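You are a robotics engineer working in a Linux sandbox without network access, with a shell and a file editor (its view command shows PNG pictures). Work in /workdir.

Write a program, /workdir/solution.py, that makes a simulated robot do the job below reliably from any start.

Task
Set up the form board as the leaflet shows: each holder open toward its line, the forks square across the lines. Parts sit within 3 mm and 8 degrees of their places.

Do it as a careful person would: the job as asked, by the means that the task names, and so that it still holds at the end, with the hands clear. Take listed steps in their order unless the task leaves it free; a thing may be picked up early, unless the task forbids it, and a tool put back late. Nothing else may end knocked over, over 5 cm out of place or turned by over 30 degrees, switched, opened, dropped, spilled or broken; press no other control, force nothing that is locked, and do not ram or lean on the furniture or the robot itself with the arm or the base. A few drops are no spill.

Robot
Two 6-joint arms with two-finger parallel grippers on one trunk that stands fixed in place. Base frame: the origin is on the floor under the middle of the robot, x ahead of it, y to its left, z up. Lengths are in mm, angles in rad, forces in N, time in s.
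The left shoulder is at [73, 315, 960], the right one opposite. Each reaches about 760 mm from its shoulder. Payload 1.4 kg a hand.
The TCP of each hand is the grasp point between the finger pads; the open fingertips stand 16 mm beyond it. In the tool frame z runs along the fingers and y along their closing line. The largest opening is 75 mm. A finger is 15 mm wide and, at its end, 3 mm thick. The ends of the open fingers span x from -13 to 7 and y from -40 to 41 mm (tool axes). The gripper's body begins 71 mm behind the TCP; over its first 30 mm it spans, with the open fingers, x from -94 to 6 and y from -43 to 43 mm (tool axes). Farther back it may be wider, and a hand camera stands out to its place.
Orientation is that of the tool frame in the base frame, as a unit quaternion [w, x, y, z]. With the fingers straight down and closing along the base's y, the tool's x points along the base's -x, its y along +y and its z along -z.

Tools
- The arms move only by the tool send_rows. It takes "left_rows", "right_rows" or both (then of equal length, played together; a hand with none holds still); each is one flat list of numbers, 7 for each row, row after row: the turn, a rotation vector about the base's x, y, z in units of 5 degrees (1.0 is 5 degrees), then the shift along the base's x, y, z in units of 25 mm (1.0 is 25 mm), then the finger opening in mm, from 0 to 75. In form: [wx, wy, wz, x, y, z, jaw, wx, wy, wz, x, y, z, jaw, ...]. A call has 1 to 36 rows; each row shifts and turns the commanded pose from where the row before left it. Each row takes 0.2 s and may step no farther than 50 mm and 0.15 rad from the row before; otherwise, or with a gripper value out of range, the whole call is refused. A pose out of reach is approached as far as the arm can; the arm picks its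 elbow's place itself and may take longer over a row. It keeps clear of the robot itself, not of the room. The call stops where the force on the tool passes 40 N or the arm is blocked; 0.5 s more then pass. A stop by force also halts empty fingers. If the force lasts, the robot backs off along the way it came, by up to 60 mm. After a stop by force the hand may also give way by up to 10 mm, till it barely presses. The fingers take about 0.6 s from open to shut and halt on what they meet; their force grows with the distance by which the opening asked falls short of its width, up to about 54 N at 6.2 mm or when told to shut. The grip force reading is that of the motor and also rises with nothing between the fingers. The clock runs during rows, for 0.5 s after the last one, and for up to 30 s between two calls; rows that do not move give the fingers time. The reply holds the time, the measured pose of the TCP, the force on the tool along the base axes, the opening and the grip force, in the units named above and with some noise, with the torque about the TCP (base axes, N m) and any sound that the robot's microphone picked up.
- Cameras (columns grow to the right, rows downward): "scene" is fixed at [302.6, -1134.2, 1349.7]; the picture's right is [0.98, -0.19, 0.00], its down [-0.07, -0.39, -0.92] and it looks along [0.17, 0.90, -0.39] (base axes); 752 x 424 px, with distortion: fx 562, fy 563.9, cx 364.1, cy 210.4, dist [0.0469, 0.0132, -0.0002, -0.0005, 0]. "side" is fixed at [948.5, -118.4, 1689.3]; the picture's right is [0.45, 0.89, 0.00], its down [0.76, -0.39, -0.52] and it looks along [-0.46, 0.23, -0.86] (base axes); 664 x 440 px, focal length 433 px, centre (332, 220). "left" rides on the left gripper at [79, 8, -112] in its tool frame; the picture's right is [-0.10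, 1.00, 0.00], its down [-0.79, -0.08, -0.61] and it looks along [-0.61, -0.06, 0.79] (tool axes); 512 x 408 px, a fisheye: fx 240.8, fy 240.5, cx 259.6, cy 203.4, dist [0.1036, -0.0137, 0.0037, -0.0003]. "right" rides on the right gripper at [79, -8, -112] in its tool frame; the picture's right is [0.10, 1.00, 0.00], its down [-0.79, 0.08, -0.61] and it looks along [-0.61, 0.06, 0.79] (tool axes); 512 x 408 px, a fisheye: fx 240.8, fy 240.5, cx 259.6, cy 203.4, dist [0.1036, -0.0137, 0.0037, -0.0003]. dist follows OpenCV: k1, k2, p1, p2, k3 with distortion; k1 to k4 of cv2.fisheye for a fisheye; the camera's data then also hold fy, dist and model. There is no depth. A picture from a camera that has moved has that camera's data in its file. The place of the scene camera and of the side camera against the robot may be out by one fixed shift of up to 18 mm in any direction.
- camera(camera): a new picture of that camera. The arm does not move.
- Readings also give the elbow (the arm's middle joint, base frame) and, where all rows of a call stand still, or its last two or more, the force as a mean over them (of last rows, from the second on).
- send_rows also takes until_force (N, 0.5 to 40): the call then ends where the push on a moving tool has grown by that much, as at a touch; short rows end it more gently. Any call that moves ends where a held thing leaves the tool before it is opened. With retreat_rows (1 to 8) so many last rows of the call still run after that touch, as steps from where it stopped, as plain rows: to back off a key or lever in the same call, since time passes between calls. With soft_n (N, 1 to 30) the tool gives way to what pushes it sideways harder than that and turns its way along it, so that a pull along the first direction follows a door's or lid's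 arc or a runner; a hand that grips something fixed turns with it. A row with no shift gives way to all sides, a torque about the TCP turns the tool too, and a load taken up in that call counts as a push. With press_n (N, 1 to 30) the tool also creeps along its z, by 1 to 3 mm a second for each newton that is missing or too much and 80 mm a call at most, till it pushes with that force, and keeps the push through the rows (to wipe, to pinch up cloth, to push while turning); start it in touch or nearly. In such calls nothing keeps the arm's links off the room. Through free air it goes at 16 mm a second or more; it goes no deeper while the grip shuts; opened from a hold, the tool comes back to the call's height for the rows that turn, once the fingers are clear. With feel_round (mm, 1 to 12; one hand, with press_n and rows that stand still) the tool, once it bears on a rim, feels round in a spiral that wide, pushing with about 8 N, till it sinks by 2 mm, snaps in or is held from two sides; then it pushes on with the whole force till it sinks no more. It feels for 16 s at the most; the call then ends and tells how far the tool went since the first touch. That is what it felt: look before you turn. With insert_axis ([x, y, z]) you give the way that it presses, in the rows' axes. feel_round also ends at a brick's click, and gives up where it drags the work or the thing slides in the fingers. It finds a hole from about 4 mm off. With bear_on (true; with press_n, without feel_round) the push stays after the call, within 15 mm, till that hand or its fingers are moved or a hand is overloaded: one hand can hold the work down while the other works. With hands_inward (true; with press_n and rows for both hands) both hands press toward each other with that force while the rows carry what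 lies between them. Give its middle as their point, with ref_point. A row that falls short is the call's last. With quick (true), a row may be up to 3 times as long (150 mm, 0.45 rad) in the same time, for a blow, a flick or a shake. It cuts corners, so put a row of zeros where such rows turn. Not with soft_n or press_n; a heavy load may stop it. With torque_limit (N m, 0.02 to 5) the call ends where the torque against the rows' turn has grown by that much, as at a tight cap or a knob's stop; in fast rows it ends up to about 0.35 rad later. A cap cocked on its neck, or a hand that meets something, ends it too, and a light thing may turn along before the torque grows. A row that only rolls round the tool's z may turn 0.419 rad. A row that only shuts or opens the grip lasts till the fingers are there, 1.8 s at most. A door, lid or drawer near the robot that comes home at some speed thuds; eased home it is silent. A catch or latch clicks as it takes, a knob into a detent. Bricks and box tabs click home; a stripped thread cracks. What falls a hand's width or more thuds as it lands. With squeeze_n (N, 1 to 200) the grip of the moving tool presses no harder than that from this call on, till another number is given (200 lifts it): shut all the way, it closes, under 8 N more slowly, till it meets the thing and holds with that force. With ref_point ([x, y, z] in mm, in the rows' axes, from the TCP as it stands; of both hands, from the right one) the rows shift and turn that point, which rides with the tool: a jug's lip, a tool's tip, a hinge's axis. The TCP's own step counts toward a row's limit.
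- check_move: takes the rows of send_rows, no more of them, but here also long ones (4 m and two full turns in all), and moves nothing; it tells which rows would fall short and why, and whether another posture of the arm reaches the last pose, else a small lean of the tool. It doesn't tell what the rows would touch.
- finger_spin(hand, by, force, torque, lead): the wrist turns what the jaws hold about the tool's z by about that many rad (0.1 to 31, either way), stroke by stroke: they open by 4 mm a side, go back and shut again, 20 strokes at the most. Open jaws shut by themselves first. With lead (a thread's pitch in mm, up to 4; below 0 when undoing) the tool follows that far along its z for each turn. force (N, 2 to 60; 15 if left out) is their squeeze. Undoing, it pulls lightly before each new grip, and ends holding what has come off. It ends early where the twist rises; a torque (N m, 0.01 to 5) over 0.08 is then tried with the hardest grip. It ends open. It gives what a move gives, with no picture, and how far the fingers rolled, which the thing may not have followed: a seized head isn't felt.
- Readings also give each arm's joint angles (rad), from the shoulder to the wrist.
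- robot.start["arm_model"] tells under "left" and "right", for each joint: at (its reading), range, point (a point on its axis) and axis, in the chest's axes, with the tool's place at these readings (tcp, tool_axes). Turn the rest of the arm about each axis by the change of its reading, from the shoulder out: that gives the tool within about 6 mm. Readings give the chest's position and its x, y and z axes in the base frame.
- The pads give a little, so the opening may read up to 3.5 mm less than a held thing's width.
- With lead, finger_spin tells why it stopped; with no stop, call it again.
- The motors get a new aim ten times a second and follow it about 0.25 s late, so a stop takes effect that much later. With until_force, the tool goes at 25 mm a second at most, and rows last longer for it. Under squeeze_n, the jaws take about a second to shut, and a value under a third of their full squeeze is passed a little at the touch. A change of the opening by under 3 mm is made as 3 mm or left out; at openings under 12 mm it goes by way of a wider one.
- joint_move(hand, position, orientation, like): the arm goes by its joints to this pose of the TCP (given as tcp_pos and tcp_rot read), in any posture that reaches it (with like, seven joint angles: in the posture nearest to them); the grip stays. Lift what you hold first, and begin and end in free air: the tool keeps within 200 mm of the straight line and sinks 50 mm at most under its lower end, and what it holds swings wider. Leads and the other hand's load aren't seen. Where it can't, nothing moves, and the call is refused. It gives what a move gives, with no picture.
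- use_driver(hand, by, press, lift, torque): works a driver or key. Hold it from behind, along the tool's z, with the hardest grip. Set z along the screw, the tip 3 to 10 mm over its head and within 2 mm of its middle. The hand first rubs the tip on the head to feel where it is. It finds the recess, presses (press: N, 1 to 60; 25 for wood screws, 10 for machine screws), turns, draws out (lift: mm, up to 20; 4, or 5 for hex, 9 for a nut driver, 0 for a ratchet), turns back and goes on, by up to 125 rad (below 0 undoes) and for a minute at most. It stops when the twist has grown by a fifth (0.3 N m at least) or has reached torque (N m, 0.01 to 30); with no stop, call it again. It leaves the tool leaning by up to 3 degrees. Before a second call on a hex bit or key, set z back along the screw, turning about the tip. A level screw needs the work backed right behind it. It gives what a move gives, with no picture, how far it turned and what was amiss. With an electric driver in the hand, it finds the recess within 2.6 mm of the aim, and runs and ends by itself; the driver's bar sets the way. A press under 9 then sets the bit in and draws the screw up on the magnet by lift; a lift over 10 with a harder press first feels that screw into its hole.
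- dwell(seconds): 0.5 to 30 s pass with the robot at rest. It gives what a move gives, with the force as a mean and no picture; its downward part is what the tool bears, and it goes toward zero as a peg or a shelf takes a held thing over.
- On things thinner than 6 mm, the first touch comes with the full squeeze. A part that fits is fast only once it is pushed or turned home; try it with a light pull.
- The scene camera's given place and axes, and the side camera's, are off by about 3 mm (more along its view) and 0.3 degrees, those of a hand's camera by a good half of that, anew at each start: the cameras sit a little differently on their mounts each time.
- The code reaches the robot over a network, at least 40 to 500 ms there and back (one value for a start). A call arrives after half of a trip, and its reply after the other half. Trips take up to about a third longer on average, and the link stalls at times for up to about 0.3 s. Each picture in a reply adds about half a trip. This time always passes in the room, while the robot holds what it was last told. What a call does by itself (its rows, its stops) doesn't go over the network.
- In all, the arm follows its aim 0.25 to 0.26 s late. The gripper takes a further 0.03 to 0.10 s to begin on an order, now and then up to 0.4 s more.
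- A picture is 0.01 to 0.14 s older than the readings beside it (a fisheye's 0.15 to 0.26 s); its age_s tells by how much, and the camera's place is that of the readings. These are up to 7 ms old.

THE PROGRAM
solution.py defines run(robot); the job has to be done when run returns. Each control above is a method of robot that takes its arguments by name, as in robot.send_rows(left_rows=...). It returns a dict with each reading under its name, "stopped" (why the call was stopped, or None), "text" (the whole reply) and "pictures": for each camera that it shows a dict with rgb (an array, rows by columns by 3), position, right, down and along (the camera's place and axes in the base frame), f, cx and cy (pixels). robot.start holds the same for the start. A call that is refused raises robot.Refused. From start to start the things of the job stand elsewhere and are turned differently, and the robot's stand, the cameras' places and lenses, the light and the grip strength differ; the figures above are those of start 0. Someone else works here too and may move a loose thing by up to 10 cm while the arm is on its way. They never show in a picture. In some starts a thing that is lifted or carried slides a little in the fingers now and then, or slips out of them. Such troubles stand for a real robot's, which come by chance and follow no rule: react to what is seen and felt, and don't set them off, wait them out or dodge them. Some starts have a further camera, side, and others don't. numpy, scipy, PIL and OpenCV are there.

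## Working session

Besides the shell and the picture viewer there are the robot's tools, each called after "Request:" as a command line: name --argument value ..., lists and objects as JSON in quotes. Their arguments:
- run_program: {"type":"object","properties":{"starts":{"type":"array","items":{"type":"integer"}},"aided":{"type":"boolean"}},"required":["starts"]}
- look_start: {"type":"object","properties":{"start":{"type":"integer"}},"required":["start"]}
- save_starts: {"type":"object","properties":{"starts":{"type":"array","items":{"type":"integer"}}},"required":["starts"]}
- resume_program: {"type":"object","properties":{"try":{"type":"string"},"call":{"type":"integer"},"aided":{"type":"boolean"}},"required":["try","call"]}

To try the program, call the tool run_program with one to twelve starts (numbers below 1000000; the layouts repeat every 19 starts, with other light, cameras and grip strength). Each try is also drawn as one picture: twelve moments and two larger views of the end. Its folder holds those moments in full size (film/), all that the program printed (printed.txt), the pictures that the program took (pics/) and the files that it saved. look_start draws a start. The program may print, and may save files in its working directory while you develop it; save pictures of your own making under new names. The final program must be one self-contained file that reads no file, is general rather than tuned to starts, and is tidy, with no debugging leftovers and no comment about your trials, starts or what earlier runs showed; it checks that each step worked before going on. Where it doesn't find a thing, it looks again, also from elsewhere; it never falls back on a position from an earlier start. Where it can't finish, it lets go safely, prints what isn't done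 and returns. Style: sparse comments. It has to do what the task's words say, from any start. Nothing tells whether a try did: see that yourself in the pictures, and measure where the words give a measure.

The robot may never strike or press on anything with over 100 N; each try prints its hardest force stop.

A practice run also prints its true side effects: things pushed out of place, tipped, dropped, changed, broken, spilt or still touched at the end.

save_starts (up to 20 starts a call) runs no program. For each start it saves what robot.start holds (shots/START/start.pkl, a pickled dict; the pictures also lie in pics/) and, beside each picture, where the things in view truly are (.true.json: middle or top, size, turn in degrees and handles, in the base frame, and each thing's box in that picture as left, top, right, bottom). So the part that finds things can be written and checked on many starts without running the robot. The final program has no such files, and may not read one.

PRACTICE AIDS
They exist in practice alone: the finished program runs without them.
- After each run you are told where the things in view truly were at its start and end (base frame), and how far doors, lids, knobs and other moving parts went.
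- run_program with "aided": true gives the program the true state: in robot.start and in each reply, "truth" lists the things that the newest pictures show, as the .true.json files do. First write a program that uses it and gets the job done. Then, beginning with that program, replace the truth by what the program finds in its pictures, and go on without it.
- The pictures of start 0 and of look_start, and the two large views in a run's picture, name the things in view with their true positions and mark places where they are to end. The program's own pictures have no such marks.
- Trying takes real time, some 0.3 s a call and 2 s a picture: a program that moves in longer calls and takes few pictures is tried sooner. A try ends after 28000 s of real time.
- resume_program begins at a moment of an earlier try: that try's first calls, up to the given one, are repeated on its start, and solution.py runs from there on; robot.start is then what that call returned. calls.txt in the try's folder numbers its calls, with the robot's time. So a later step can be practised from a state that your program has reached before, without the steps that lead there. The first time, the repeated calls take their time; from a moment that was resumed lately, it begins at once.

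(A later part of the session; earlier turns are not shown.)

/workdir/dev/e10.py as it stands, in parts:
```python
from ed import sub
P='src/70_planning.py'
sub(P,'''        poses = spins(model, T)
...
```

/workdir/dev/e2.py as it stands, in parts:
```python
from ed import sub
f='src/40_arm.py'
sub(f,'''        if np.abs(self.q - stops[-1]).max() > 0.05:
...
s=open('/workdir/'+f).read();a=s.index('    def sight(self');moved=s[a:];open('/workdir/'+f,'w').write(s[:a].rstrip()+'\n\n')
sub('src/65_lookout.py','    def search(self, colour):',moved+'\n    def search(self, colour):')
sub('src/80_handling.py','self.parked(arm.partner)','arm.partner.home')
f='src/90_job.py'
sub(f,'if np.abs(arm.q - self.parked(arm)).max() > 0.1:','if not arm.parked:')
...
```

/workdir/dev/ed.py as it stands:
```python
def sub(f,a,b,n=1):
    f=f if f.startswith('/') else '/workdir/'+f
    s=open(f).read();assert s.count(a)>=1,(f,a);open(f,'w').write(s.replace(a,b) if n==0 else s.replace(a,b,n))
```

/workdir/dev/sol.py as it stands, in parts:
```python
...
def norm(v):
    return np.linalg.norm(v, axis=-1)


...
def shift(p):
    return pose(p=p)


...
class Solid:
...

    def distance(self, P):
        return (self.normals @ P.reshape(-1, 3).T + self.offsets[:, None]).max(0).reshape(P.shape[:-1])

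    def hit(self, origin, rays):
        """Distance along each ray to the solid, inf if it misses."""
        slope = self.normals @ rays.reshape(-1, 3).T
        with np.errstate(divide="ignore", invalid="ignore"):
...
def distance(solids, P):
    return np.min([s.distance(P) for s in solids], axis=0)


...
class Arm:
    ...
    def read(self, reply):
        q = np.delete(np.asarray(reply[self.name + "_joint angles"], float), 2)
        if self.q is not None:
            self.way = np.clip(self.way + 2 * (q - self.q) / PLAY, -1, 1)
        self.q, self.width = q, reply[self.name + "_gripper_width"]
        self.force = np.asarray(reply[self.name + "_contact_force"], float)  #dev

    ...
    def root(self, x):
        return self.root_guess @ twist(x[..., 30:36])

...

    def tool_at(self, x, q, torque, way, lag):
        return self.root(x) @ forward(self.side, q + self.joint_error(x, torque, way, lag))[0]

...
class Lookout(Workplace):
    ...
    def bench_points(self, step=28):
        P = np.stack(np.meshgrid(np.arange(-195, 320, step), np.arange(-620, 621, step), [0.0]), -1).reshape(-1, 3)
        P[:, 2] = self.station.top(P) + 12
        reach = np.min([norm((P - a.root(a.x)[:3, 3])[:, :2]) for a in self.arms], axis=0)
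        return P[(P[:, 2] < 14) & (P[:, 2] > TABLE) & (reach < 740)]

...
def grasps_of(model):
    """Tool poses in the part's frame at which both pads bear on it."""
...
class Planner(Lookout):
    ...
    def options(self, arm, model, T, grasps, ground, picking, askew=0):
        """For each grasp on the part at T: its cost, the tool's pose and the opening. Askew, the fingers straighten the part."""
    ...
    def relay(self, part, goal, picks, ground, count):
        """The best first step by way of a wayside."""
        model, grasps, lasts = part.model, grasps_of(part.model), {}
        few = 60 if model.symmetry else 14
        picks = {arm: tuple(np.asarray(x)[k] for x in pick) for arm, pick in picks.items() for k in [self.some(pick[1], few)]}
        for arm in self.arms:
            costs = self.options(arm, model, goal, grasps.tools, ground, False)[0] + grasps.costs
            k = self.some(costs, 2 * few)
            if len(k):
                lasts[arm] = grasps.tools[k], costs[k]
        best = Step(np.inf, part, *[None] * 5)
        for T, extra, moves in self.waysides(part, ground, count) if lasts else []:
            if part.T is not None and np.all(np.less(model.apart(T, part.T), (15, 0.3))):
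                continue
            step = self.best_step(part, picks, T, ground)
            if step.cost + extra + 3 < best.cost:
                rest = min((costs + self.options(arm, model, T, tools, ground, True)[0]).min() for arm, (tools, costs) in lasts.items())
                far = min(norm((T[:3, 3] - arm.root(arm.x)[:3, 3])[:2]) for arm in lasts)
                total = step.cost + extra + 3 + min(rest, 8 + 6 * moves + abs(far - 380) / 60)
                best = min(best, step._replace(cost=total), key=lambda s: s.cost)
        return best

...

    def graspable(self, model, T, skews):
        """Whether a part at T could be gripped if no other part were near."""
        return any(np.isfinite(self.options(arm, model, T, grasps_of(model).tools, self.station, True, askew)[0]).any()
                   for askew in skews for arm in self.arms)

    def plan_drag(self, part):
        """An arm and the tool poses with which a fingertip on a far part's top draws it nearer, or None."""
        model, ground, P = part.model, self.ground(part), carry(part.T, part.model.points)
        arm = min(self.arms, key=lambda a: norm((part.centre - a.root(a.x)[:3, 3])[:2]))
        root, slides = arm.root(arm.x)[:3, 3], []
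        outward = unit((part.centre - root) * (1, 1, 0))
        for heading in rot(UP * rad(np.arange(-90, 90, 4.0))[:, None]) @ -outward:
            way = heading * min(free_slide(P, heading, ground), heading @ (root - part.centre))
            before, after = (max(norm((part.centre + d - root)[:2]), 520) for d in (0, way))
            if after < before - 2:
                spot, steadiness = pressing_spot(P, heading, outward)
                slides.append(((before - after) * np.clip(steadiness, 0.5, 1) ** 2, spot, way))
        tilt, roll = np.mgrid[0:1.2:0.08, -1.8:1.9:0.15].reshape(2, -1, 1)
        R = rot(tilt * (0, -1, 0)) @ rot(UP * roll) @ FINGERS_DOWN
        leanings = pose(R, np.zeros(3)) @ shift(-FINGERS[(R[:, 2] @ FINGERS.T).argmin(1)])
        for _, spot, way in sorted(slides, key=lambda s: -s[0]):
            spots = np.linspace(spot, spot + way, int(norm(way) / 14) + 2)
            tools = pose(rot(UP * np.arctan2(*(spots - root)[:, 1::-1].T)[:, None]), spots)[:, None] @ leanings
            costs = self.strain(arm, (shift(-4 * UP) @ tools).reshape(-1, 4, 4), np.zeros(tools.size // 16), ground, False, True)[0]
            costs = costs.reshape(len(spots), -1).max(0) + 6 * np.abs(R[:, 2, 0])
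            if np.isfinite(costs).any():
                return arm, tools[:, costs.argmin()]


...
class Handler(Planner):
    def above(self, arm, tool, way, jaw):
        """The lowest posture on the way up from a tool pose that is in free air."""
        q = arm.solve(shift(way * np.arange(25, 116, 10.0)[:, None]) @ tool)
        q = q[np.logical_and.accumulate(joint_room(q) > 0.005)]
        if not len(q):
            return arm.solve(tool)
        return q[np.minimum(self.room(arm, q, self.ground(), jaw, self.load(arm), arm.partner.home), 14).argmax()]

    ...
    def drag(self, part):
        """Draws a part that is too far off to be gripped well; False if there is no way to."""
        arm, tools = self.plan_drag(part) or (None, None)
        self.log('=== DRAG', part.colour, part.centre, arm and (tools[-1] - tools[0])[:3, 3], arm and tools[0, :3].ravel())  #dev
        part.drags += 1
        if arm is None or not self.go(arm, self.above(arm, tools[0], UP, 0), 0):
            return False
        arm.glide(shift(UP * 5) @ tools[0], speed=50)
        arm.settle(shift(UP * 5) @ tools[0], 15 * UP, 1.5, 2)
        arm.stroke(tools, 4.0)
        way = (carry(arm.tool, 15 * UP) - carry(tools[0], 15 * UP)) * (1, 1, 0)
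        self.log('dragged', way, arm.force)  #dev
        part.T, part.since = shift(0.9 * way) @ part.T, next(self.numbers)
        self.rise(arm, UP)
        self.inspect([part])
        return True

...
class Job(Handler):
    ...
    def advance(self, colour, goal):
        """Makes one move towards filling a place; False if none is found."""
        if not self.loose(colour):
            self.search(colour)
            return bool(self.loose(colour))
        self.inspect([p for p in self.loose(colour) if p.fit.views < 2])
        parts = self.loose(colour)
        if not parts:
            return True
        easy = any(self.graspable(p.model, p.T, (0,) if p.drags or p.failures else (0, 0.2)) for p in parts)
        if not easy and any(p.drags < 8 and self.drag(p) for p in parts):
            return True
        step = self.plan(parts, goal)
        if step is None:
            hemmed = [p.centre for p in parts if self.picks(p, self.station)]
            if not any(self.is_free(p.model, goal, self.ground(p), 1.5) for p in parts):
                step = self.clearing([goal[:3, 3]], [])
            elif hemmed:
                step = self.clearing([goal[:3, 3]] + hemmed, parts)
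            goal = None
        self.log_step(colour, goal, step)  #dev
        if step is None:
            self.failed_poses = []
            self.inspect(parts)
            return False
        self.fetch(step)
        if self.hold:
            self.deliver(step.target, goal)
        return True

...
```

```bash
cd /workdir/dev && cat > e1.py <<'E'
from ed import sub
sub('src/70_planning.py','''    def graspable(self, model, T, skews):
        """Whether a part at T could be gripped if no other part were near."""
        return any(np.isfinite(self.options(arm, model, T, grasps_of(model).tools, self.station, True, askew)[0]).any()
                   for askew in skews for arm in self.arms)
''','''    def graspable(self, part):
        """Whether a part could be gripped if no other were near; only squarely if it is far off or has been missed."""
        far = min(arm.distance(part.centre) for arm in self.arms) > 676
        return any(np.isfinite(self.options(arm, part.model, part.T, grasps_of(part.model).tools, self.station, True, askew)[0]).any()
                   for askew in ((0,) if far or part.failures else (0, 0.2)) for arm in self.arms)
''')
sub('src/70_planning.py','''        arm = min(self.arms, key=lambda a: norm((part.centre - a.root(a.x)[:3, 3])[:2]))
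''','''        arm = min(self.arms, key=lambda a: a.distance(part.centre))
''')
sub('src/70_planning.py','''            before, after = (max(norm((part.centre + d - root)[:2]), 520) for d in (0, way))
            if after < before - 2:
''','''            before, after = (max(arm.distance(part.centre + d), 520) for d in (0, way))
            if after < before - 6:
''')
sub('src/70_planning.py','''far = min(norm((T[:3, 3] - arm.root(arm.x)[:3, 3])[:2]) for arm in lasts)''','''far = min(arm.distance(T[:3, 3]) for arm in lasts)''')
sub('src/65_lookout.py','''np.min([norm((P - a.root(a.x)[:3, 3])[:, :2]) for a in self.arms], axis=0)''','''np.min([arm.distance(P) for arm in self.arms], axis=0)''')
sub('src/40_arm.py','''    def tool_at(self, x, q, torque, way, lag):
''','''    def distance(self, P):
        """How far points are from the arm's root, seen from above."""
        return norm((P - self.root(self.x)[:3, 3])[..., :2])

    def tool_at(self, x, q, torque, way, lag):
''')
sub('src/90_job.py','''        easy = any(self.graspable(p.model, p.T, (0,) if p.drags or p.failures else (0, 0.2)) for p in parts)
        if not easy and any(p.drags < 8 and self.drag(p) for p in parts):
''','''        if not any(self.graspable(p) for p in parts) and any(p.drags < 10 and self.drag(p) for p in parts):
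''')
sub('src/80_handling.py','''        part.T, part.since = shift(0.9 * way) @ part.T, next(self.numbers)
''','''        part.T, part.since, part.failures = shift(0.9 * way) @ part.T, next(self.numbers), 0
''')
E
python3 e1.py && cd .. && python3 build.py dev && grep -n "graspable" dev/*.py | grep -v sol.py; cat src/10_base.py
```

```text
dev/e1.py:2:sub('src/70_planning.py','''    def graspable(self, model, T, skews):
dev/e1.py:6:''','''    def graspable(self, part):
dev/e1.py:29:sub('src/90_job.py','''        easy = any(self.graspable(p.model, p.T, (0,) if p.drags or p.failures else (0, 0.2)) for p in parts)
dev/e1.py:31:''','''        if not any(self.graspable(p) for p in parts) and any(p.drags < 10 and self.drag(p) for p in parts):
dev/f3.py:9:  t=time.time();ok=w.graspable(HOLDER,p.T,(0,.2))
dev/sol022.py:2003:    def graspable(self, model, T, skews):
dev/sol022.py:2331:        easy = any(self.graspable(p.model, p.T, (0,) if p.drags or p.failures else (0, 0.2)) for p in parts)
"""Sets up the form board: holders, clip nests, guide posts and forks, in the leaflet's order.

All places are in the board's frame (origin in the middle of its top, x away from the robot,
y to the left). Every hand picture is registered on the board's drawing, which also calibrates
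the arms. Parts are found by fitting their models to the pictures.
"""
import collections
import contextlib
import functools
import itertools
import re

import cv2
import numpy as np
from scipy import ndimage
from scipy.optimize import least_squares
from scipy.sparse.csgraph import dijkstra
from scipy.spatial import ConvexHull, cKDTree
from scipy.spatial.transform import Rotation

PI = np.pi
UP = np.array([0.0, 0.0, 1.0])
rad = np.radians


# ---------------------------------------------------------------- poses

def unit(v):
    v = np.asarray(v, float)
    return v / np.maximum(np.linalg.norm(v, axis=-1, keepdims=True), 1e-12)


def norm(v):
    return np.linalg.norm(v, axis=-1)


def rot(v):
    v = np.asarray(v, float)
    if v.ndim == 1:
        return cv2.Rodrigues(v)[0]
    return Rotation.from_rotvec(np.nan_to_num(v.reshape(-1, 3))).as_matrix().reshape(v.shape + (3,))


def rotvec(R):
    return Rotation.from_matrix(R.reshape(-1, 3, 3)).as_rotvec().reshape(R.shape[:-1])


def pose(R=np.eye(3), p=(0, 0, 0)):
    R, p = np.asarray(R, float), np.asarray(p, float)
    T = np.zeros(np.broadcast_shapes(R.shape[:-2], p.shape[:-1]) + (4, 4))
    T[..., :3, :3], T[..., :3, 3], T[..., 3, 3] = R, p, 1
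    return T


def shift(p):
    return pose(p=p)


def turn(v):
    return pose(rot(v))


def twist(x):
    x = np.asarray(x, float)
    return pose(rot(x[..., :3]), x[..., 3:6])


def untwist(T):
    return np.concatenate([rotvec(T[..., :3, :3]), T[..., :3, 3]], -1)


def inv(T):
    R = np.swapaxes(T[..., :3, :3], -1, -2)
    return pose(R, -(R @ T[..., :3, 3:])[..., 0])


def carry(T, P):
    P = np.asarray(P, float)
    if T.ndim == 2:
        return P @ T[:3, :3].T + T[:3, 3]
    if P.ndim == 1:
        return T[..., :3, :3] @ P + T[..., :3, 3]
    return P @ np.swapaxes(T[..., :3, :3], -1, -2) + T[..., None, :3, 3]


def angle(a, b):
    return np.arccos(np.clip((unit(a) * unit(b)).sum(-1), -1, 1))


def align(a, b):
    """The shortest turn that takes direction a to direction b."""
    axis = np.cross(a, b)
    if norm(axis) < 1e-9:
        axis = np.cross(a, [0.6, 0.8, 0.013])
    return rot(unit(axis) * angle(a, b))


def blend(A, B, t):
    return pose(rot(rotvec(B[:3, :3] @ A[:3, :3].T) * t) @ A[:3, :3], A[:3, 3] * (1 - t) + B[:3, 3] * t)


# ---------------------------------------------------------------- arm kinematics (base frame)

SIDE = {"left": 1, "right": -1}
Q_LOW = np.array([-2.583, -1.536, 0.035, -1.536, 0.035, -2.059])
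Q_HIGH = np.array([3.019, 2.059, 3.054, 1.536, 3.107, 2.059])
Q_SQUARE = np.array([0, 0, PI / 2, PI / 2, PI / 2, 0])
JOINT_AT = np.array([[0, 0, 0], [20, 0, 0], [20, 0, 264], [265, 0, 324], [265, 0, 250], [265, 0, 250.0]])
FINGERS_DOWN = np.diag([-1.0, 1, -1])
UPPER_ARM, FOREARM, FOREARM_BEND = 264.0, np.hypot(245, 60), np.arctan2(60, 245)
LINK_MASS = np.array([1.5, 1.0, 0.47, 0.4, 0.7])
WRIST_LINK, WRIST_IN_TOOL = 74.0, np.array([-44, 0, -166.3])


def forward(side, q):
    """Tool pose, joint points and joint axes, from the arm's root."""
    q = np.asarray(q, float)
    axes = np.array([[0, 0, -side], [0, 1, 0], [0, 1, 0], [0, 1, 0], [side, 0, 0], [0, 0, side]], float)
    T = np.broadcast_to(np.eye(4), q.shape[:-1] + (4, 4))
    points, directions = [], []
    for i in range(6):
        points.append(carry(T, JOINT_AT[i]))
        directions.append(T[..., :3, :3] @ axes[i])
        R = rot((q[..., i, None] - Q_SQUARE[i]) * axes[i])
        T = T @ pose(R, JOINT_AT[i] - R @ JOINT_AT[i])
    tool = T @ pose(FINGERS_DOWN, JOINT_AT[5] - FINGERS_DOWN @ WRIST_IN_TOOL)
    return tool, np.stack(points, -2), np.stack(directions, -2)


def inverse(side, T):
    """Joint angles for tool poses given from the arm's root; NaN where out of reach."""
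    W = carry(T, WRIST_IN_TOOL)
    yaw = np.arctan2(W[..., 1], W[..., 0])
    M = rot(-yaw[..., None] * UP) @ T[..., :3, :3] @ FINGERS_DOWN
    pitch = np.arctan2(M[..., 0, 2], M[..., 2, 2])
    lean = -np.arcsin(np.clip(M[..., 1, 2], -1, 1))
    roll = np.arctan2(M[..., 1, 0], M[..., 1, 1])
    x = np.hypot(W[..., 0], W[..., 1]) - JOINT_AT[1, 0] + WRIST_LINK * np.sin(pitch)
    z = W[..., 2] + WRIST_LINK * np.cos(pitch)
    c = (x * x + z * z - UPPER_ARM ** 2 - FOREARM ** 2) / (2 * UPPER_ARM * FOREARM)
    bend = np.arccos(np.where(np.abs(c) <= 1, c, np.nan))
    q2 = np.arctan2(x, z) - np.arctan2(FOREARM * np.sin(bend), UPPER_ARM + FOREARM * np.cos(bend))
    q3 = bend + FOREARM_BEND
    return np.stack([-side * yaw, q2, q3, pitch + PI - q2 - q3, PI / 2 + side * lean, side * roll], -1)


def gravity_torque(side, q):
    tool, points, axes = forward(side, q)
    centres = np.concatenate([(points[..., 1:5, :] + points[..., 2:, :]) / 2, carry(tool, (-40, 0, -95))[..., None, :]], -2)
    moments = np.cross(centres[..., None, :, :] - points[..., None, :], -9.81e-3 * UP)
    return ((moments * axes[..., None, :]).sum(-1) * LINK_MASS * (np.arange(6)[:, None] <= np.arange(1, 6))).sum(-1)


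def joint_room(q):
    """How far the joints are from their ends and the elbow from straight."""
    room = np.minimum(q - Q_LOW, Q_HIGH - q).min(-1)
    return np.nan_to_num(np.minimum(room, 4 * (0.9985 - np.cos((q[..., 2] - FOREARM_BEND) / 2))), nan=-1.0)


# ---------------------------------------------------------------- convex models

class Solid:
    def __init__(self, vertices, tag="body"):
        self.tag = tag
        self.vertices = np.asarray(vertices, float)
        hull = ConvexHull(self.vertices)
        _, first, face = np.unique(np.round(hull.equations, 4) + 0.0, axis=0, return_index=True, return_inverse=True)
        face = face.ravel()
        self.normals, self.offsets = hull.equations[first, :3], hull.equations[first, 3]
        self.triangles = self.vertices[hull.simplices]
        self.edges = []
        for i, (corners, beside) in enumerate(zip(hull.simplices, hull.neighbors)):
            for k, j in enumerate(beside):
                if i < j and face[i] != face[j]:
                    a, b = self.vertices[np.delete(corners, k)]
                    self.edges.append((a, b, self.normals[face[i]], self.normals[face[j]]))

    def distance(self, P):
        return (self.normals @ P.reshape(-1, 3).T + self.offsets[:, None]).max(0).reshape(P.shape[:-1])

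    def hit(self, origin, rays):
        """Distance along each ray to the solid, inf if it misses."""
        slope = self.normals @ rays.reshape(-1, 3).T
        with np.errstate(divide="ignore", invalid="ignore"):
            t = -(self.normals @ origin.reshape(-1, 3).T + self.offsets[:, None]) / slope
        near, far = np.where(slope < 0, t, -np.inf).max(0), np.where(slope >= 0, t, np.inf).min(0)
        return np.where((near < far) & (near > 0), near, np.inf).reshape(np.broadcast_shapes(origin.shape, rays.shape)[:-1])

    def moved(self, T):
        return Solid(carry(T, self.vertices), self.tag)


def box(x0, x1, y0, y1, z0, z1, tag="body"):
    return Solid(list(itertools.product((x0, x1), (y0, y1), (z0, z1))), tag)


def lathe(profile, at=(0, 0), tag="body", sides=20):
    a = np.arange(sides) * 2 * PI / sides
    grow = 2 / (1 + np.cos(PI / sides))
    return Solid([(at[0] + grow * r * np.cos(t), at[1] + grow * r * np.sin(t), z) for r, z in profile for t in a], tag)


def rod(a, b, radius, tag="body", sides=6):
    a, b = np.asarray(a, float), np.asarray(b, float)
    return lathe([(radius, 0), (radius, norm(b - a))], tag=tag, sides=sides).moved(pose(align(UP, b - a), a))


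def distance(solids, P):
    return np.min([s.distance(P) for s in solids], axis=0)


def depth(solids, origin, rays):
    return np.min([s.hit(origin, rays) for s in solids], axis=0)


def surface_points(solids, step):
    """Points spread over the outside of the solids, corners and edges first."""
    found = [s.vertices for s in solids]
    for s in solids:
        found += [np.linspace(a, b, int(norm(b - a) / step) + 2) for a, b, _, _ in s.edges]
    for s in solids:
        for a, b, c in s.triangles:
            n = int(2 * max(norm(b - a), norm(c - a), norm(c - b)) / step) + 1
            i, j = np.triu_indices(n + 1)
            found.append(a + np.outer(i, b - a) / n + np.outer(j - i, c - a) / n)
    P = np.vstack(found)
    P = P[distance(solids, P) > -0.3]
    tree, free, keep = cKDTree(P), np.ones(len(P), bool), []
    for i in range(len(P)):
        if free[i]:
            keep.append(i)
            free[tree.query_ball_point(P[i], 0.7 * step)] = False
    return P[keep]
```

```bash
cd /workdir && cat src/30_view.py
```

```text
# ---------------------------------------------------------------- pictures

def sample(image, uv):
    uv = np.asarray(uv, np.float32)
    flat = uv.reshape(-1, 2)
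    if not len(flat):
        return np.zeros(uv.shape[:-1] + image.shape[2:], image.dtype)
    grid = np.resize(flat, (-(-len(flat) // 1024), 1024, 2))
    out = cv2.remap(image, grid, None, cv2.INTER_LINEAR, borderMode=cv2.BORDER_REPLICATE)
    return out.reshape((-1,) + image.shape[2:])[:len(flat)].reshape(uv.shape[:-1] + image.shape[2:])


def peak(score, steps):
    """Place and height of each row's maximum, between the samples."""
    k = np.clip(score.argmax(1), 1, len(steps) - 2)
    rows = np.arange(len(score))
    a, b, c = score[rows, k - 1], score[rows, k], score[rows, k + 1]
    between = np.clip(0.5 * (a - c) / np.minimum(a - 2 * b + c, -1e-9), -1, 1)
    inner = (b >= a) & (b >= c)
    return steps[k] + between * (steps[1] - steps[0]), np.where(inner, b, -np.inf), k


FAR = 5000
NUDGE = 1e-4
NUDGES = [twist(d * NUDGE) for d in np.eye(6)]
Fix = collections.namedtuple("Fix", "T covariance at A b marks share expected")


class Lens:
    def __init__(self, picture):
        self.focal = np.array([picture["f"], picture.get("fy", picture["f"])])
        self.centre = np.array([picture["cx"], picture["cy"]])
        self.k = np.asarray(picture["dist"], float)
        self.size = np.array(picture["rgb"].shape[1::-1])
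        self.grid = self.rays(np.stack(np.meshgrid(*map(np.arange, self.size)), -1))

    def stretch(self, t):
        t2 = t * t
        return 1 + t2 * (self.k[0] + t2 * (self.k[1] + t2 * (self.k[2] + t2 * self.k[3])))

    def project(self, X):
        r = np.hypot(X[..., 0], X[..., 1]) + 1e-9
        t = np.minimum(np.arctan2(r, X[..., 2]), 1.6)
        return X[..., :2] * (t * self.stretch(t) / r)[..., None] * self.focal + self.centre

    def rays(self, uv):
        xy = (np.asarray(uv, float) - self.centre) / self.focal
        t = d = norm(xy) + 1e-12
        for _ in range(8):
            t = d / self.stretch(t)
        return np.concatenate([xy * (np.sin(t) / d)[..., None], np.cos(t)[..., None]], -1)

    def hand_depth(self, mount, jaw):
        coarse = hand_depth(mount[:3, 3], self.grid[::2, ::2] @ mount[:3, :3].T, jaw)
        return cv2.erode(self.full(np.minimum(coarse, FAR).astype(np.uint16)), np.ones((5, 5)))

    def full(self, half):
        return np.repeat(np.repeat(half, 2, 0), 2, 1)[:self.size[1], :self.size[0]]

    def inside(self, uv, border=3):
        return (((uv >= border) & (uv <= self.size - 1 - border)).all(-1)
                & (norm((uv - self.centre) / self.focal) < 1.16 - border / self.focal[0]))


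class View:
    """A hand picture. T is the camera's pose, mount its pose in the tool frame."""

    def __init__(self, picture, lens, mount, T, jaw):
        self.raw, self.lens, self.mount, self.T, self.jaw = picture["rgb"], lens, mount, T, jaw
        self.hand = lens.hand_depth(mount, jaw)
        rgb = self.rgb
        self.ink = np.log(rgb.min(2) + 8)
        self.white = np.percentile(rgb.mean(2), 97)
        self.spots = self.dark_spots(rgb.mean(2))

    @property
    def rgb(self):
        return cv2.GaussianBlur(self.raw.astype(np.float32), (0, 0), 0.6)

    @property
    def tool(self):
        return self.T @ inv(self.mount)

    def project(self, P, T=None):
        return self.lens.project(carry(inv(self.T if T is None else T), P))

    def rays(self, uv):
        return self.lens.rays(uv) @ self.T[:3, :3].T

    def doubt(self, point):
        """Covariance of the turn about a point, and of its shift, that the doubt in the camera's pose makes."""
        R = self.T[:3, :3]
        J = np.block([[R, np.zeros((3, 3))], [np.cross(R.T, point - self.T[:3, 3]).T, R]])
        return J @ self.covariance @ J.T

    def hand_at(self, uv):
        at = np.clip(np.rint(uv).astype(int), 0, self.lens.size - 1)
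        return self.hand[at[..., 1], at[..., 0]]

    def unhidden(self, P, things=(), T=None):
        """Which points are in the picture and hidden neither by the hand nor by the things."""
        T = self.T if T is None else T
        uv, offset = self.project(P, T), P - T[:3, 3]
        reach, rays = norm(offset), unit(offset)
        seen = self.lens.inside(uv) & (self.hand_at(uv) > reach)
        for model, at in things:
            to = carry(at, model.middle) - T[:3, 3]
            near = seen & (norm(np.cross(rays, to)) < model.radius + 1)
            if near.any():
                seen[near] = depth(model.solids, carry(inv(at), T[:3, 3]), rays[near] @ at[:3, :3]) > reach[near] - 1
        return seen

    @staticmethod
    def dark_spots(gray):
        """Middles of the round dark spots on a light ground."""
        ground = cv2.morphologyEx(gray, cv2.MORPH_CLOSE, cv2.getStructuringElement(cv2.MORPH_ELLIPSE, (27, 27)))
        dark = (ground - gray) / (ground + 1) * (ground > 0.45 * np.percentile(ground, 90))
        labels, _ = ndimage.label(dark > 0.45)
        spots = [(-99.0, -99.0)]
        for i, where in enumerate(ndimage.find_objects(labels)):
            m = labels[where] == i + 1
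            if 3 <= m.sum() <= 400 and max(m.shape) < 3 * min(m.shape) and m.mean() > 0.5:
                y, x = ndimage.center_of_mass(m * (dark[where] - 0.4))
                spots.append((x + where[1].start, y + where[0].start))
        return np.array(spots)

    def match_marks(self, T, reach, things):
        """Pairs board marks with the picture: points, image normals, targets along them, and spreads."""
        holes = HOLE_MARKS[self.unhidden(HOLE_MARKS, things, T)]
        holes = holes[(T[2, 3] - holes[:, 2]) / norm(holes - T[:3, 3]) ** 2 > 1 / 900]
        gap, k = cKDTree(self.spots).query(self.project(holes, T))
        expected = 2 * len(holes)
        holes, spots = holes[gap < reach + 0.5], self.spots[k[gap < reach + 0.5]]
        found = [(holes, np.tile(n, (len(holes), 1)), spots @ n, 0.2 + 45 / norm(holes - T[:3, 3]), np.ones(len(holes)))
                 for n in np.eye(2)]

        seen = self.unhidden(LINE_POINTS, things, T)
        P, along, width = LINE_POINTS[seen], LINE_ALONG[seen], LINE_WIDTH[seen]
        uv = self.project(P, T)
        tangent = unit(self.project(P + along, T) - uv)
        n = tangent[:, ::-1] * (1, -1)
        wide = width * np.abs(((self.project(P + np.cross(along, UP), T) - uv) * n).sum(1))
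        steps = np.arange(-reach - 0.5, reach + 0.6, 0.5)

        def profile(aside):
            at = uv[:, None] + (steps + aside[:, None])[..., None] * n[:, None]
            return np.mean([sample(self.ink, at + s * tangent[:, None]) for s in (-1.5, 0, 1.5)], 0)

        core = np.maximum(wide / 2 - 1, 0.3)
        a, b = profile(-wide / 2 - 2), profile(wide / 2 + 2)
        ridge = (a + b - profile(-core) - profile(core)) / 2
        offset, height, k = peak(ridge - 0.6 * np.abs(a - b), steps)
        paper = np.minimum(a, b)[np.arange(len(k)), k] > np.log(0.45 * self.white)
        good = paper & (height > 0.04 + 0.07 * np.minimum(wide, 3)) & (wide > 0.25) & (wide < 16)
        plain = 0.25 * ((wide > 1.2) & (wide < 16))
        found.append((P[good], n[good], ((uv * n).sum(1) + offset)[good], np.where(width[good] > 1, 0.45, 0.7), plain[good]))
        return [np.concatenate(x) for x in zip(*found)], expected + plain.sum()

    def register(self, start, covariance, things=(), T=None, widest=None):
        """Fits the camera's pose to the board's marks, given its expected pose and the covariance of that."""
        T = start if T is None else T
        prior = np.linalg.inv(covariance)
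        spread = np.sqrt(np.trace(covariance[:3, :3]) + np.trace(covariance[3:, 3:]) / 200 ** 2) * self.lens.focal[0]
        widest = widest or np.clip(2.5 * spread, 3, 10)
        for reach in [r for r in (10, 7, 4.5, 3) if r <= widest] + [2, 2]:
            (P, n, target, sigma, worth), expected = self.match_marks(T, reach, things)
            for _ in range(4):
                uv = self.project(P, T)
                miss = target - (uv * n).sum(1)
                J = np.stack([((self.project(P, T @ d) - uv) * n).sum(1) / NUDGE for d in NUDGES], 1)
                w = 1 / sigma / (1 + (miss / (0.3 * reach)) ** 2)
                A, b, at = J * w[:, None], miss * w, T
                T = T @ twist(np.linalg.solve(A.T @ A + prior, A.T @ b - prior @ untwist(inv(start) @ T)))
        marks = float(worth @ np.exp(-(miss / 1.2) ** 2))
        reduced = np.linalg.qr(np.vstack([np.c_[A, b], np.zeros((7, 7))]), mode="r")[:6]
        return Fix(T, np.linalg.inv(A.T @ A + prior), at, reduced[:, :6], reduced[:, 6], marks, marks / max(expected, 1), expected)

    def board_white(self):
        P = np.stack(np.meshgrid(np.arange(-140, 141, 7), np.arange(-230, 231, 7), [0.0]), -1).reshape(-1, 3)
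        seen = sample(self.rgb, self.project(P[self.unhidden(P)]))
        return np.median(seen[seen.sum(1) >= np.median(seen.sum(1))], 0) if len(seen) > 40 else np.full(3, self.white)

    def board_guesses(self, T, count=8):
        """Camera poses that lay the board's holes on the dark spots; only T's height and tilt need be near."""
        votes = []
        yaws = rot(UP * rad(np.arange(-30, 31, 3.0))[:, None])
        holes = HOLE_MARKS @ np.swapaxes(yaws, 1, 2)
        for ax, ay in itertools.product(rad(np.arange(-8, 9, 2.0)), repeat=2):
            R = rot((ax, ay, 0)) @ T[:3, :3]
            rays = self.lens.rays(self.spots[1:]) @ R.T
            rays = rays[rays[:, 2] < -0.4]
            centres = (rays * T[2, 3] / -rays[:, 2:])[None, :, None, :2] - holes[:, None, :, :2]
            for yaw, found in zip(yaws, centres):
                cell = np.clip(found.reshape(-1, 2) / 6 + 100, 0, 199).astype(int)
                grid = np.bincount(cell @ (200, 1), minlength=200 ** 2).reshape(200, 200).astype(np.float32)
                grid = cv2.GaussianBlur(grid[1:-1, 1:-1], (3, 3), 1.0)
                best = (np.array(np.unravel_index(grid.argmax(), grid.shape)) - 98.5) * 6
                votes.append((grid.max(), inv(pose(yaw, (*best, 0))) @ pose(R, (0, 0, T[2, 3]))))
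        return [v[1] for v in sorted(votes, key=lambda v: -v[0])[:count]]
```

```bash
cd /workdir && cat src/50_finding.py
```

```text
# ---------------------------------------------------------------- what the pixels speak for

# hue, its leeway, and the least saturation
HUES = {"red": (1, 9, 0.44), "orange": (23, 8, 0.44), "yellow": (51, 10, 0.44), "green": (126, 13, 0.33), "blue": (230, 16, 0.44)}


def ramp(x, a, b):
    return np.clip((x - a) / (b - a), 0, 1)


def disc(r):
    return cv2.getStructuringElement(cv2.MORPH_ELLIPSE, (2 * r + 1, 2 * r + 1))


def shrunk(mask, r):
    return cv2.erode(mask.astype(np.uint8), disc(r)) > 0


class Evidence:
    """Per pixel, from -100 to 100, how much it speaks for each colour being there instead of the bare station."""

    def __init__(self, view, solids, balls):
        lens, eye = view.lens, view.T[:3, 3].astype(np.float32)
        rays = (lens.grid[::2, ::2] @ view.T[:3, :3].T).astype(np.float32)
        hits = np.array([s.hit(eye, rays) for s in solids])
        far = np.minimum(hits.min(0), FAR)
        tag = np.where(far < FAR, np.array([s.tag for s in solids])[hits.argmin(0)], "")
        for ball in balls - eye:
            covered = (rays @ ball > np.sqrt(max(ball @ ball - 65 ** 2, 1))) & (far > norm(ball))
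            far[covered], tag[covered] = norm(ball), "arm"
        P = eye + rays * far[..., None]
        slack = int(np.clip(1.5 + 1.5 * np.sqrt(np.trace(view.doubt(carry(view.T, 250 * UP))[3:, 3:])), 2, 6))
        inside = lens.inside(np.stack(np.meshgrid(*map(np.arange, lens.size)), -1))
        free = inside & (view.hand == FAR)
        bench = lens.full((tag == "bench") & (P[..., 2] > TABLE - 1) & (np.abs(P[..., :2] - (120, 0)) < (320, 675)).all(-1))
        top = ((tag == "board") | (tag == "rack")) & (P[..., 2] > -0.1)
        ink = sample(INK, (P[..., :2] + INK_ORIGIN)[..., ::-1]) < slack * far / lens.focal[0]
        self.bench, top = shrunk(bench & free, slack), shrunk(lens.full(top) & free, slack)
        self.plain, self.printed = top & ~lens.full(ink), top & lens.full(ink)
        self.open = lens.full(np.isin(tag, ("bench", "board", "rack", ""))) & free
        self.front = np.where(inside, np.minimum(lens.full(far), view.hand), 0).astype(np.uint16)

        whites = view.arm.whites or [np.full(3, view.white)]
        hue, saturation, value = cv2.split(cv2.cvtColor(view.rgb / np.median(whites, 0).astype(np.float32), cv2.COLOR_RGB2HSV))
        lit = ramp(value, 0.03, 0.09)
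        member = {c: ramp(saturation, s, s + 0.16) * ramp(np.abs((hue - h + 180) % 360 - 180), w + 6, w) for c, (h, w, s) in HUES.items()}
        maps = {c: lit * (2 * m - 1) for c, m in member.items()}
        maps["mat"] = ramp(saturation, 0.14, 0.24) * ramp(np.abs(hue - 162), 28, 18) * lit
        neutral = np.maximum(ramp(saturation, 0.25, 0.13), ramp(saturation * value, 0.05, 0.025))
        shade, wide_shade = (1 - value / (cv2.morphologyEx(value, cv2.MORPH_CLOSE, np.ones((n, n))) + 0.01) for n in (17, 49))

        def against_ground(could_be, on_top, on_ink=0.0):
            sure = np.where(self.bench, 1, np.where(self.plain, on_top, on_ink * top))
            return could_be * (1 + sure) - 1

        maps["white"] = against_ground(neutral * np.maximum(ramp(value, 0.14, 0.3), ~self.bench), 0)
        maps["white or shadow"] = against_ground(neutral * ramp(value, 0.14, 0.3), 0.9 * ramp(wide_shade, 0.07, 0.2) - 0.2)
        maps["black"] = against_ground(neutral * ramp(value, 0.38, 0.24), 1, 0.6)
        maps["steel"] = against_ground(np.maximum(neutral * (0.7 + 0.3 * ramp(value, 0.1, 0.2)), 0.6 * ramp(value, 0.25, 0.15)),
                                       1.7 * ramp(shade, 0.08, 0.26) - 0.7)
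        maps["bore"] = 2 * ramp(shade, 0.15, 0.45) * ramp(value, 0.6, 0.4) - 1
        self.maps = {c: (100 * m).astype(np.int8) for c, m in maps.items()}

    def hints(self, colour):
        return self.maps["white or shadow" if colour == "white" else colour]

    def cover(self, view, model, T):
        """Leaves out what a held part hides."""
        hidden = np.zeros(self.front.shape, np.uint8)
        cv2.fillConvexPoly(hidden, cv2.convexHull(view.project(carry(T, model.hull)).astype(np.int32)), 1)
        hidden = ~shrunk(hidden == 0, 6)
        self.front[hidden], self.open[hidden] = 0, False


class Patch:
    """A straightened cut-out of a picture round a point, on which poses of one part are scored."""

    def __init__(self, view, centre, radius, colour, things):
        self.view, self.colour, self.model = view, colour, MODELS[colour]
        self.eye, evidence = view.T[:3, 3], view.evidence
        to = centre - self.eye
        self.frame = pose(align(view.T[:3, 2], unit(to)) @ view.T[:3, :3], self.eye)
        self.focal = min(1.1 * view.lens.focal[0], 1.3 * norm(to))
        self.half = int(self.focal * radius / norm(to)) + 2
        xy = np.moveaxis(np.mgrid[-self.half:self.half + 1, -self.half:self.half + 1][::-1], 0, -1) / self.focal
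        local = unit(np.dstack([xy, np.ones(xy.shape[:2])]))
        rays = local @ self.frame[:3, :3].T
        uv = view.lens.project(rays @ view.T[:3, :3]).astype(np.float32)

        def cut(image, how=cv2.INTER_LINEAR):
            return cv2.remap(image.astype(np.float32), uv, None, how)

        front, taken = cut(evidence.front, cv2.INTER_NEAREST), np.zeros(xy.shape[:2], bool)
        for model, T in things:
            near = norm(np.cross(rays, carry(T, model.middle) - self.eye)) < model.radius
            if near.any():
                there = depth(model.solids, carry(inv(T), self.eye), rays[near] @ T[:3, :3])
                front[near] = np.minimum(front[near], there)
                taken[near] |= np.isfinite(there) & (model is self.model or colour in ("white", "black"))
        front[[0, -1]] = front[:, [0, -1]] = 0
        self.front = (cv2.erode(front, np.ones((2, 2))) * local[..., 2] + 2.5).astype(np.float32).ravel()
        taken = ~shrunk(~taken, 2)
        maps = np.array([cut(evidence.maps[c]) / 100 for c in (colour, "steel", "bore")])
        maps = np.where(taken, np.minimum(maps, 0), maps)
        beside_colour = ramp(cv2.dilate(maps[0], disc(2)), 0, 0.6)
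        if colour in HUES:
            # the steel mirrors the part's colour
            maps[1] = np.maximum(maps[1], beside_colour * (1.1 - 0.5 * maps[0]) - 1)

        self.image = view.rgb
        image = np.log(cut(self.image) + 40)
        if colour == "white":
            image, own = 1.6 * image - 1.3 * cv2.GaussianBlur(image, (0, 0), 2.5), 1 - cut(evidence.printed)
        else:
            own = cut(evidence.bench | evidence.plain) * (0.5 if colour in HUES else 1)
            own = np.maximum(own, beside_colour)
        gx, gy = (cv2.Sobel(image, cv2.CV_32F, *d) / 8 for d in ((1, 0), (0, 1)))
        field = np.dstack([(gy * gy - gx * gx).mean(2), -2 * (gx * gy).mean(2)])
        size = np.sqrt(norm(field)) + 1e-6
        weight = ramp(size, 0.006, 0.04) * (size / cv2.dilate(size, np.ones((3, 3)))) ** 1.5
        field *= (weight * (0.3 + 0.7 * own) * ~taken / size ** 2)[..., None]
        self.maps = [np.ravel([cv2.GaussianBlur(m, (0, 0), s) for m in maps]) for s in (0.5, 1.3)]
        self.fields = [(cv2.GaussianBlur(field, (0, 0), s) * gain).reshape(-1, 2) for s, gain in ((0.7, 1.2), (1.8, 1.7))]
        self.worth = min((240 / norm(to)) ** 2, 1.3)

    def measure(self, T, coarse=0):
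        """Per pose: the evidence inside the outline, that of the edges, and how much of the part is in sight."""
        t, side = self.model.templates, 2 * self.half + 1
        M = (inv(self.frame) @ T).astype(np.float32)
        R, p = np.swapaxes(M[:, :3, :3], 1, 2), M[:, None, :3, 3]
        k = (-(R @ (M[:, :3, :3] @ self.model.middle + M[:, :3, 3])[..., None])[..., 0] @ SIGHTS.T).argmax(1)

        def place(P):
            X = P @ R + p
            xy = X[..., :2] / np.maximum(X[..., 2:], 1)
            at = np.clip(xy * np.float32(self.focal) + np.float32(self.half + 0.5), 0, side - 1).astype(np.int32)
            index = at[..., 1] * side + at[..., 0]
            return xy, index, X[..., 2] < self.front[index]

        _, index, seen = place(t.spots[k])
        area = t.areas[k] * seen
        inside = (area * self.maps[coarse][index + t.tags[k] * side * side]).sum(1)
        xy, index, seen = place(t.points[k])
        along = t.along[k] @ R
        dx, dy = (along[..., i] - along[..., 2] * xy[..., i] for i in (0, 1))
        length, field = np.hypot(dx, dy) + 1e-9, self.fields[coarse][index]
        match = np.maximum((field[..., 0] * (dx * dx - dy * dy) + field[..., 1] * 2 * dx * dy) / length, 0)
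        edges = ((match - 0.2 * length) * seen * t.weights[k]).sum(1)
        return inside * self.model.boost[0], edges * self.model.boost[1], area.sum(1) / t.areas[k].sum(1)


def match(patches, T, coarse=0):
    total = sum(p.worth * (inside + 0.6 * edges) for p in patches for inside, edges, _ in [p.measure(T, coarse)])
    return total / sum(p.worth for p in patches)


# ---------------------------------------------------------------- fitting a part's pose

def support_gap(model, T, solids):
    """How far the part is above what could bear it; below zero it is sunk in."""
    P = carry(T, model.few_points)
    gap = distance(solids, P)
    sunk = (gap < 0) & (P[..., 2] > -17) & (model.few_points[:, 2] < -0.5)
    if sunk.any():
        gap[sunk] = np.maximum(gap[sunk], 6 - HOLES.query(P[sunk][:, :2], distance_upper_bound=20)[0])
    return gap.min(-1)


def moved_about(T, centre, step):
    """Poses turned about a point of theirs and shifted, both in the outer frame's axes."""
    R, at = rot(step[..., :3]) @ T[..., :3, :3], carry(T, centre) + step[..., 3:]
    return pose(R, at - R @ centre)


def climb(score, T, centre, spread, random, counts, coarse_rounds, brood=14):
    """Improves the best poses by shrinking random steps; score takes poses and whether the search is still coarse."""
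    value = score(T, 1)
    for k, count in enumerate(counts):
        T = T[np.argsort(-value)[:count]]
        steps = random.normal(size=(len(T), brood + 2 * k, 6)) * spread * 0.75 ** k
        steps *= random.random(steps.shape) < 0.6
        steps[:, 0] = 0
        tried = moved_about(T[:, None], centre, steps)
        values = score(tried.reshape(-1, 4, 4), int(k < coarse_rounds)).reshape(len(T), -1)
        T, value = tried[np.arange(len(T)), values.argmax(1)], values.max(1)
    order = np.argsort(-value)
    return T[order], value[order]


def distinct(model, T, count):
    kept = [0]
    for k in range(1, len(T)):
        if len(kept) < count and model.apart(T[kept], T[k])[1].min() > 0.45:
            kept.append(k)
    return kept


def edge_pulls(patch, T, reach):
    """Least-squares rows that pull the part's edges onto the picture's, for a step as in moved_about."""
    view, model = patch.view, patch.model
    edge = model.outline(carry(inv(T), patch.eye))
    X = carry(inv(patch.frame) @ T, edge.points)
    at = np.clip(X[:, :2] / X[:, 2:] * patch.focal + patch.half + 0.5, 0, 2 * patch.half).astype(int)
    seen = X[:, 2] < patch.front[at @ (1, 2 * patch.half + 1)] - 1
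    W, along = carry(T, edge.points[seen]), edge.along[seen] @ T[:3, :3].T
    uv = view.project(W)
    tangent = view.project(W + along) - uv
    n = unit(tangent)[:, ::-1] * (1, -1)
    steps = np.arange(-reach - 1, reach + 1.1, 0.5)
    profile = sample(patch.image, uv[:, None] + steps[:, None] * n[:, None])
    slope = norm(profile[:, 2:] - profile[:, :-2])
    offset, height, _ = peak(slope * np.exp(-0.3 * (steps[1:-1] / reach) ** 2), steps[1:-1])
    good = height > 4
    weight = (ramp(height, 2, 14) * np.sqrt(np.minimum(norm(tangent) / 4, 1)) * (0.6 + 0.4 * edge.rim[seen]))[good]
    W, uv, n, offset = W[good], uv[good], n[good], offset[good]
    slopes = np.stack([((view.project(W + 0.01 * d) - uv) * n).sum(1) / 0.01 for d in np.eye(3)], 1)
    rows = np.c_[np.cross(W - carry(T, model.centre), slopes), slopes, offset]
    return rows * (weight / 0.6 / (1 + (offset / (0.5 * reach)) ** 2))[:, None]


def polish(patches, T, prior, pulls=None):
    """Fits the edges to below a pixel. prior is the covariance of T; pulls gives further rows for a pose."""
    model, start, root = patches[0].model, T, np.linalg.inv(np.linalg.cholesky(prior))
    for reach in (2.5, 2, 2, 1.5, 1.5):
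        gone = np.r_[rotvec(T[:3, :3] @ start[:3, :3].T), carry(T, model.centre) - carry(start, model.centre)]
        rows = [np.c_[root, -root @ gone]] + ([pulls(T)] if pulls else [])
        for patch in patches:
            reduced = np.linalg.qr(np.vstack([edge_pulls(patch, T, reach), np.zeros((7, 7))]), mode="r")[:6]
            centre = carry(T, model.centre)
            sight = np.r_[0, 0, 0, unit(centre - patch.eye)] * 0.012 * norm(centre - patch.eye)
            noise = np.diag([1e-4] * 3 + [0.02] * 3) + np.outer(sight, sight)
            if patch is not patches[-1]:
                noise += patch.view.doubt(centre) + patches[-1].view.doubt(centre)
            rows.append(np.linalg.solve(np.linalg.cholesky(np.eye(6) + reduced[:, :6] @ noise @ reduced[:, :6].T), reduced))
        A = np.vstack(rows)
        covariance = np.linalg.inv(A[:, :6].T @ A[:, :6])
        T = moved_about(T, model.centre, covariance @ A[:, :6].T @ A[:, 6])
    return T, covariance


def hole_of(model, T):
    """The pose in which the part would sit if its pins are in holes now, else None."""
    tips = carry(T, model.pins - PIN_LENGTH * UP)
    gap, k = HOLES.query(tips[:, :2])
    if gap.max() > 5 or tips[:, 2].max() > -5 or T[2, 2] < 0.95 or len(set(k)) < len(k):
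        return None
    holes = HOLE_MARKS[k] * (1, 1, 0)
    way = holes[1] - holes[0] if len(k) > 1 else T[:3, 0]
    return pose(rot(UP * np.arctan2(way[1], way[0])), holes.mean(0))


def resting_pulls(model, solids):
    """Rows for polish that keep a part on what bears it, or in its holes."""
    def pulls(T):
        seat, lever = hole_of(model, T), T[:3, 3] - carry(T, model.centre)
        rows, lean = [], np.cross(T[:3, 2], UP)
        if seat is not None:
            rows += [np.r_[np.cross(lever, d), d, d @ (seat - T)[:3, 3]] / s for d, s in zip(np.eye(3), (0.5, 0.5, 3))]
        else:
            gap = support_gap(model, T, solids)
            rows.append(np.r_[0, 0, 0, UP, -gap] / (0.7 + 0.25 * gap ** 2))
        if seat is not None or T[2, 2] > np.cos(0.14):
            spread = 0.008 if seat is not None else 0.006 + 2 * lean @ lean
            rows += [np.r_[d, 0, 0, 0, d @ lean] / spread for d in np.eye(3)[:2]]
        return np.array(rows)
    return pulls


def seeds_near(model, centre, random, count=1500):
    R = Rotation.random(count, random_state=random).as_matrix()
    R[::5] = rot(UP * random.uniform(0, 2 * PI, (len(R[::5]), 1)))
    scatter = 7 if model in (POST, NEST) else 4
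    seeds = [pose(R, centre + random.normal(size=(count, 3)) * scatter - R @ model.centre)]
    if len(model.pins) == 1:
        yaws = rot(UP * np.arange(0, PI, 0.15 if model.symmetry else 9)[:, None])
        seeds += [pose(yaws, (*HOLES.data[k], 0)) for k in HOLES.query_ball_point(centre[:2], 25)]
    return np.concatenate(seeds + [T[None] for _, T in PLACES if norm(T[:2, 3] - centre[:2]) < 25])


def blobs(view, colour):
    """Rays through the middles of the patches of a colour, and how far the station lies behind them."""
    hints = view.evidence.hints(colour)
    mask = cv2.morphologyEx(((hints > 25) & view.evidence.open).astype(np.uint8), cv2.MORPH_CLOSE, disc(1))
    count, labels, _, middles = cv2.connectedComponentsWithStats(cv2.morphologyEx(mask, cv2.MORPH_OPEN, disc(1)))
    pixels = np.bincount(labels[hints > 62], minlength=count)
    rays, eye = view.rays(middles[1:]), view.T[:3, 3]
    reach = eye[2] / np.maximum(-rays[:, 2], 1e-3)
    area = pixels[1:] * (reach / view.lens.focal[0]) ** 2
    keep = (reach < 520) & (area > (50 if colour == "black" else 110)) & (area < 9000)
    return rays[keep], reach[keep]
```

```bash
cd /workdir && cat > build.py <<'E'
import glob,sys,re
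src='\n\n'.join(open(f).read().strip('\n')+'\n' for f in sorted(glob.glob('/workdir/src/*.py')))
src=re.sub(r'\n{4,}','\n\n\n',src)
dev=open('/workdir/dev/harness.py').read()
open('/workdir/dev/sol.py','w').write(src+dev)
final=''.join(l for l in src.splitlines(True) if not l.rstrip().endswith('#dev'))
open('/workdir/dev/final.py','w').write(final)
if sys.argv[1:]==['final']:
    open('/workdir/solution.py','w').write(final)
elif len(sys.argv)>1:
    open('/workdir/solution.py','w').write(src+dev+''.join('\n'+open(f).read() for f in sys.argv[1:] if f!='dev'))
E
python3 build.py dev && cat > dev/lint.py <<'E'
import ast,re,collections,builtins,symtable
s=open('/workdir/dev/final.py').read();t=ast.parse(s)
loads=collections.Counter();stores=collections.Counter()
for n in ast.walk(t):
    if isinstance(n,ast.Name): (loads if isinstance(n.ctx,ast.Load) else stores)[n.id]+=1
    elif isinstance(n,ast.Attribute): (loads if isinstance(n.ctx,ast.Load) else stores)[n.attr]+=1
    elif isinstance(n,(ast.FunctionDef,ast.ClassDef)): stores[n.name]+=1
    elif isinstance(n,ast.alias): stores[(n.asname or n.name).split('.')[0]]+=1
    elif isinstance(n,ast.Constant) and isinstance(n.value,str) and n.value.isidentifier(): loads[n.value]+=1
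print('never read:',[k for k in stores if not loads[k] and k not in('_','run','__init__')])
for f in ast.walk(t):
    if isinstance(f,ast.FunctionDef):
        L={n.id for n in ast.walk(f) if isinstance(n,ast.Name) and isinstance(n.ctx,ast.Load)}
        S={n.id for n in ast.walk(f) if isinstance(n,ast.Name) and not isinstance(n.ctx,ast.Load)}|{a.arg for a in f.args.args}|{h.name for h in ast.walk(f) if isinstance(h,ast.ExceptHandler) and h.name}
        u=S-L-{'_','self'}
        if u: print('unused in',f.name,f.lineno,u)
top=symtable.symtable(s,'f','exec');G={x.get_name() for x in top.get_symbols() if x.is_assigned() or x.is_imported() or x.is_namespace()}
def walk(T):
    for x in T.get_symbols():
        if x.is_global() and x.is_referenced() and x.get_name() not in G and not hasattr(builtins,x.get_name()): print('undefined',x.get_name(),T.get_name())
    for c in T.get_children(): walk(c)
walk(top)
print([ (i+1,len(l)) for i,l in enumerate(s.splitlines()) if len(l)>135])
print(re.findall(r'.*(?:\.log\w*\(|_LOG|\.force\b|#dev|truth|open\().*',s), len(s.splitlines()))
E
python3 dev/lint.py
```

```text
never read: ['least_squares']
unused in plan_drag 2059 {'model'}
undefined self top
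[(1116, 138), (1981, 139), (2032, 136), (2109, 139), (2131, 139), (2134, 144)]
['        self.ink = np.log(rgb.min(2) + 8)', '        paper = np.minimum(a, b)[np.arange(len(k)), k] > np.log(0.45 * self.white)', '        image = np.log(cut(self.image) + 40)', '            return match([patch], tool @ poses, coarse) - 0.03 * np.log1p(norm(change(poses, H, covariance)) ** 2 / 2)'] 2452
```

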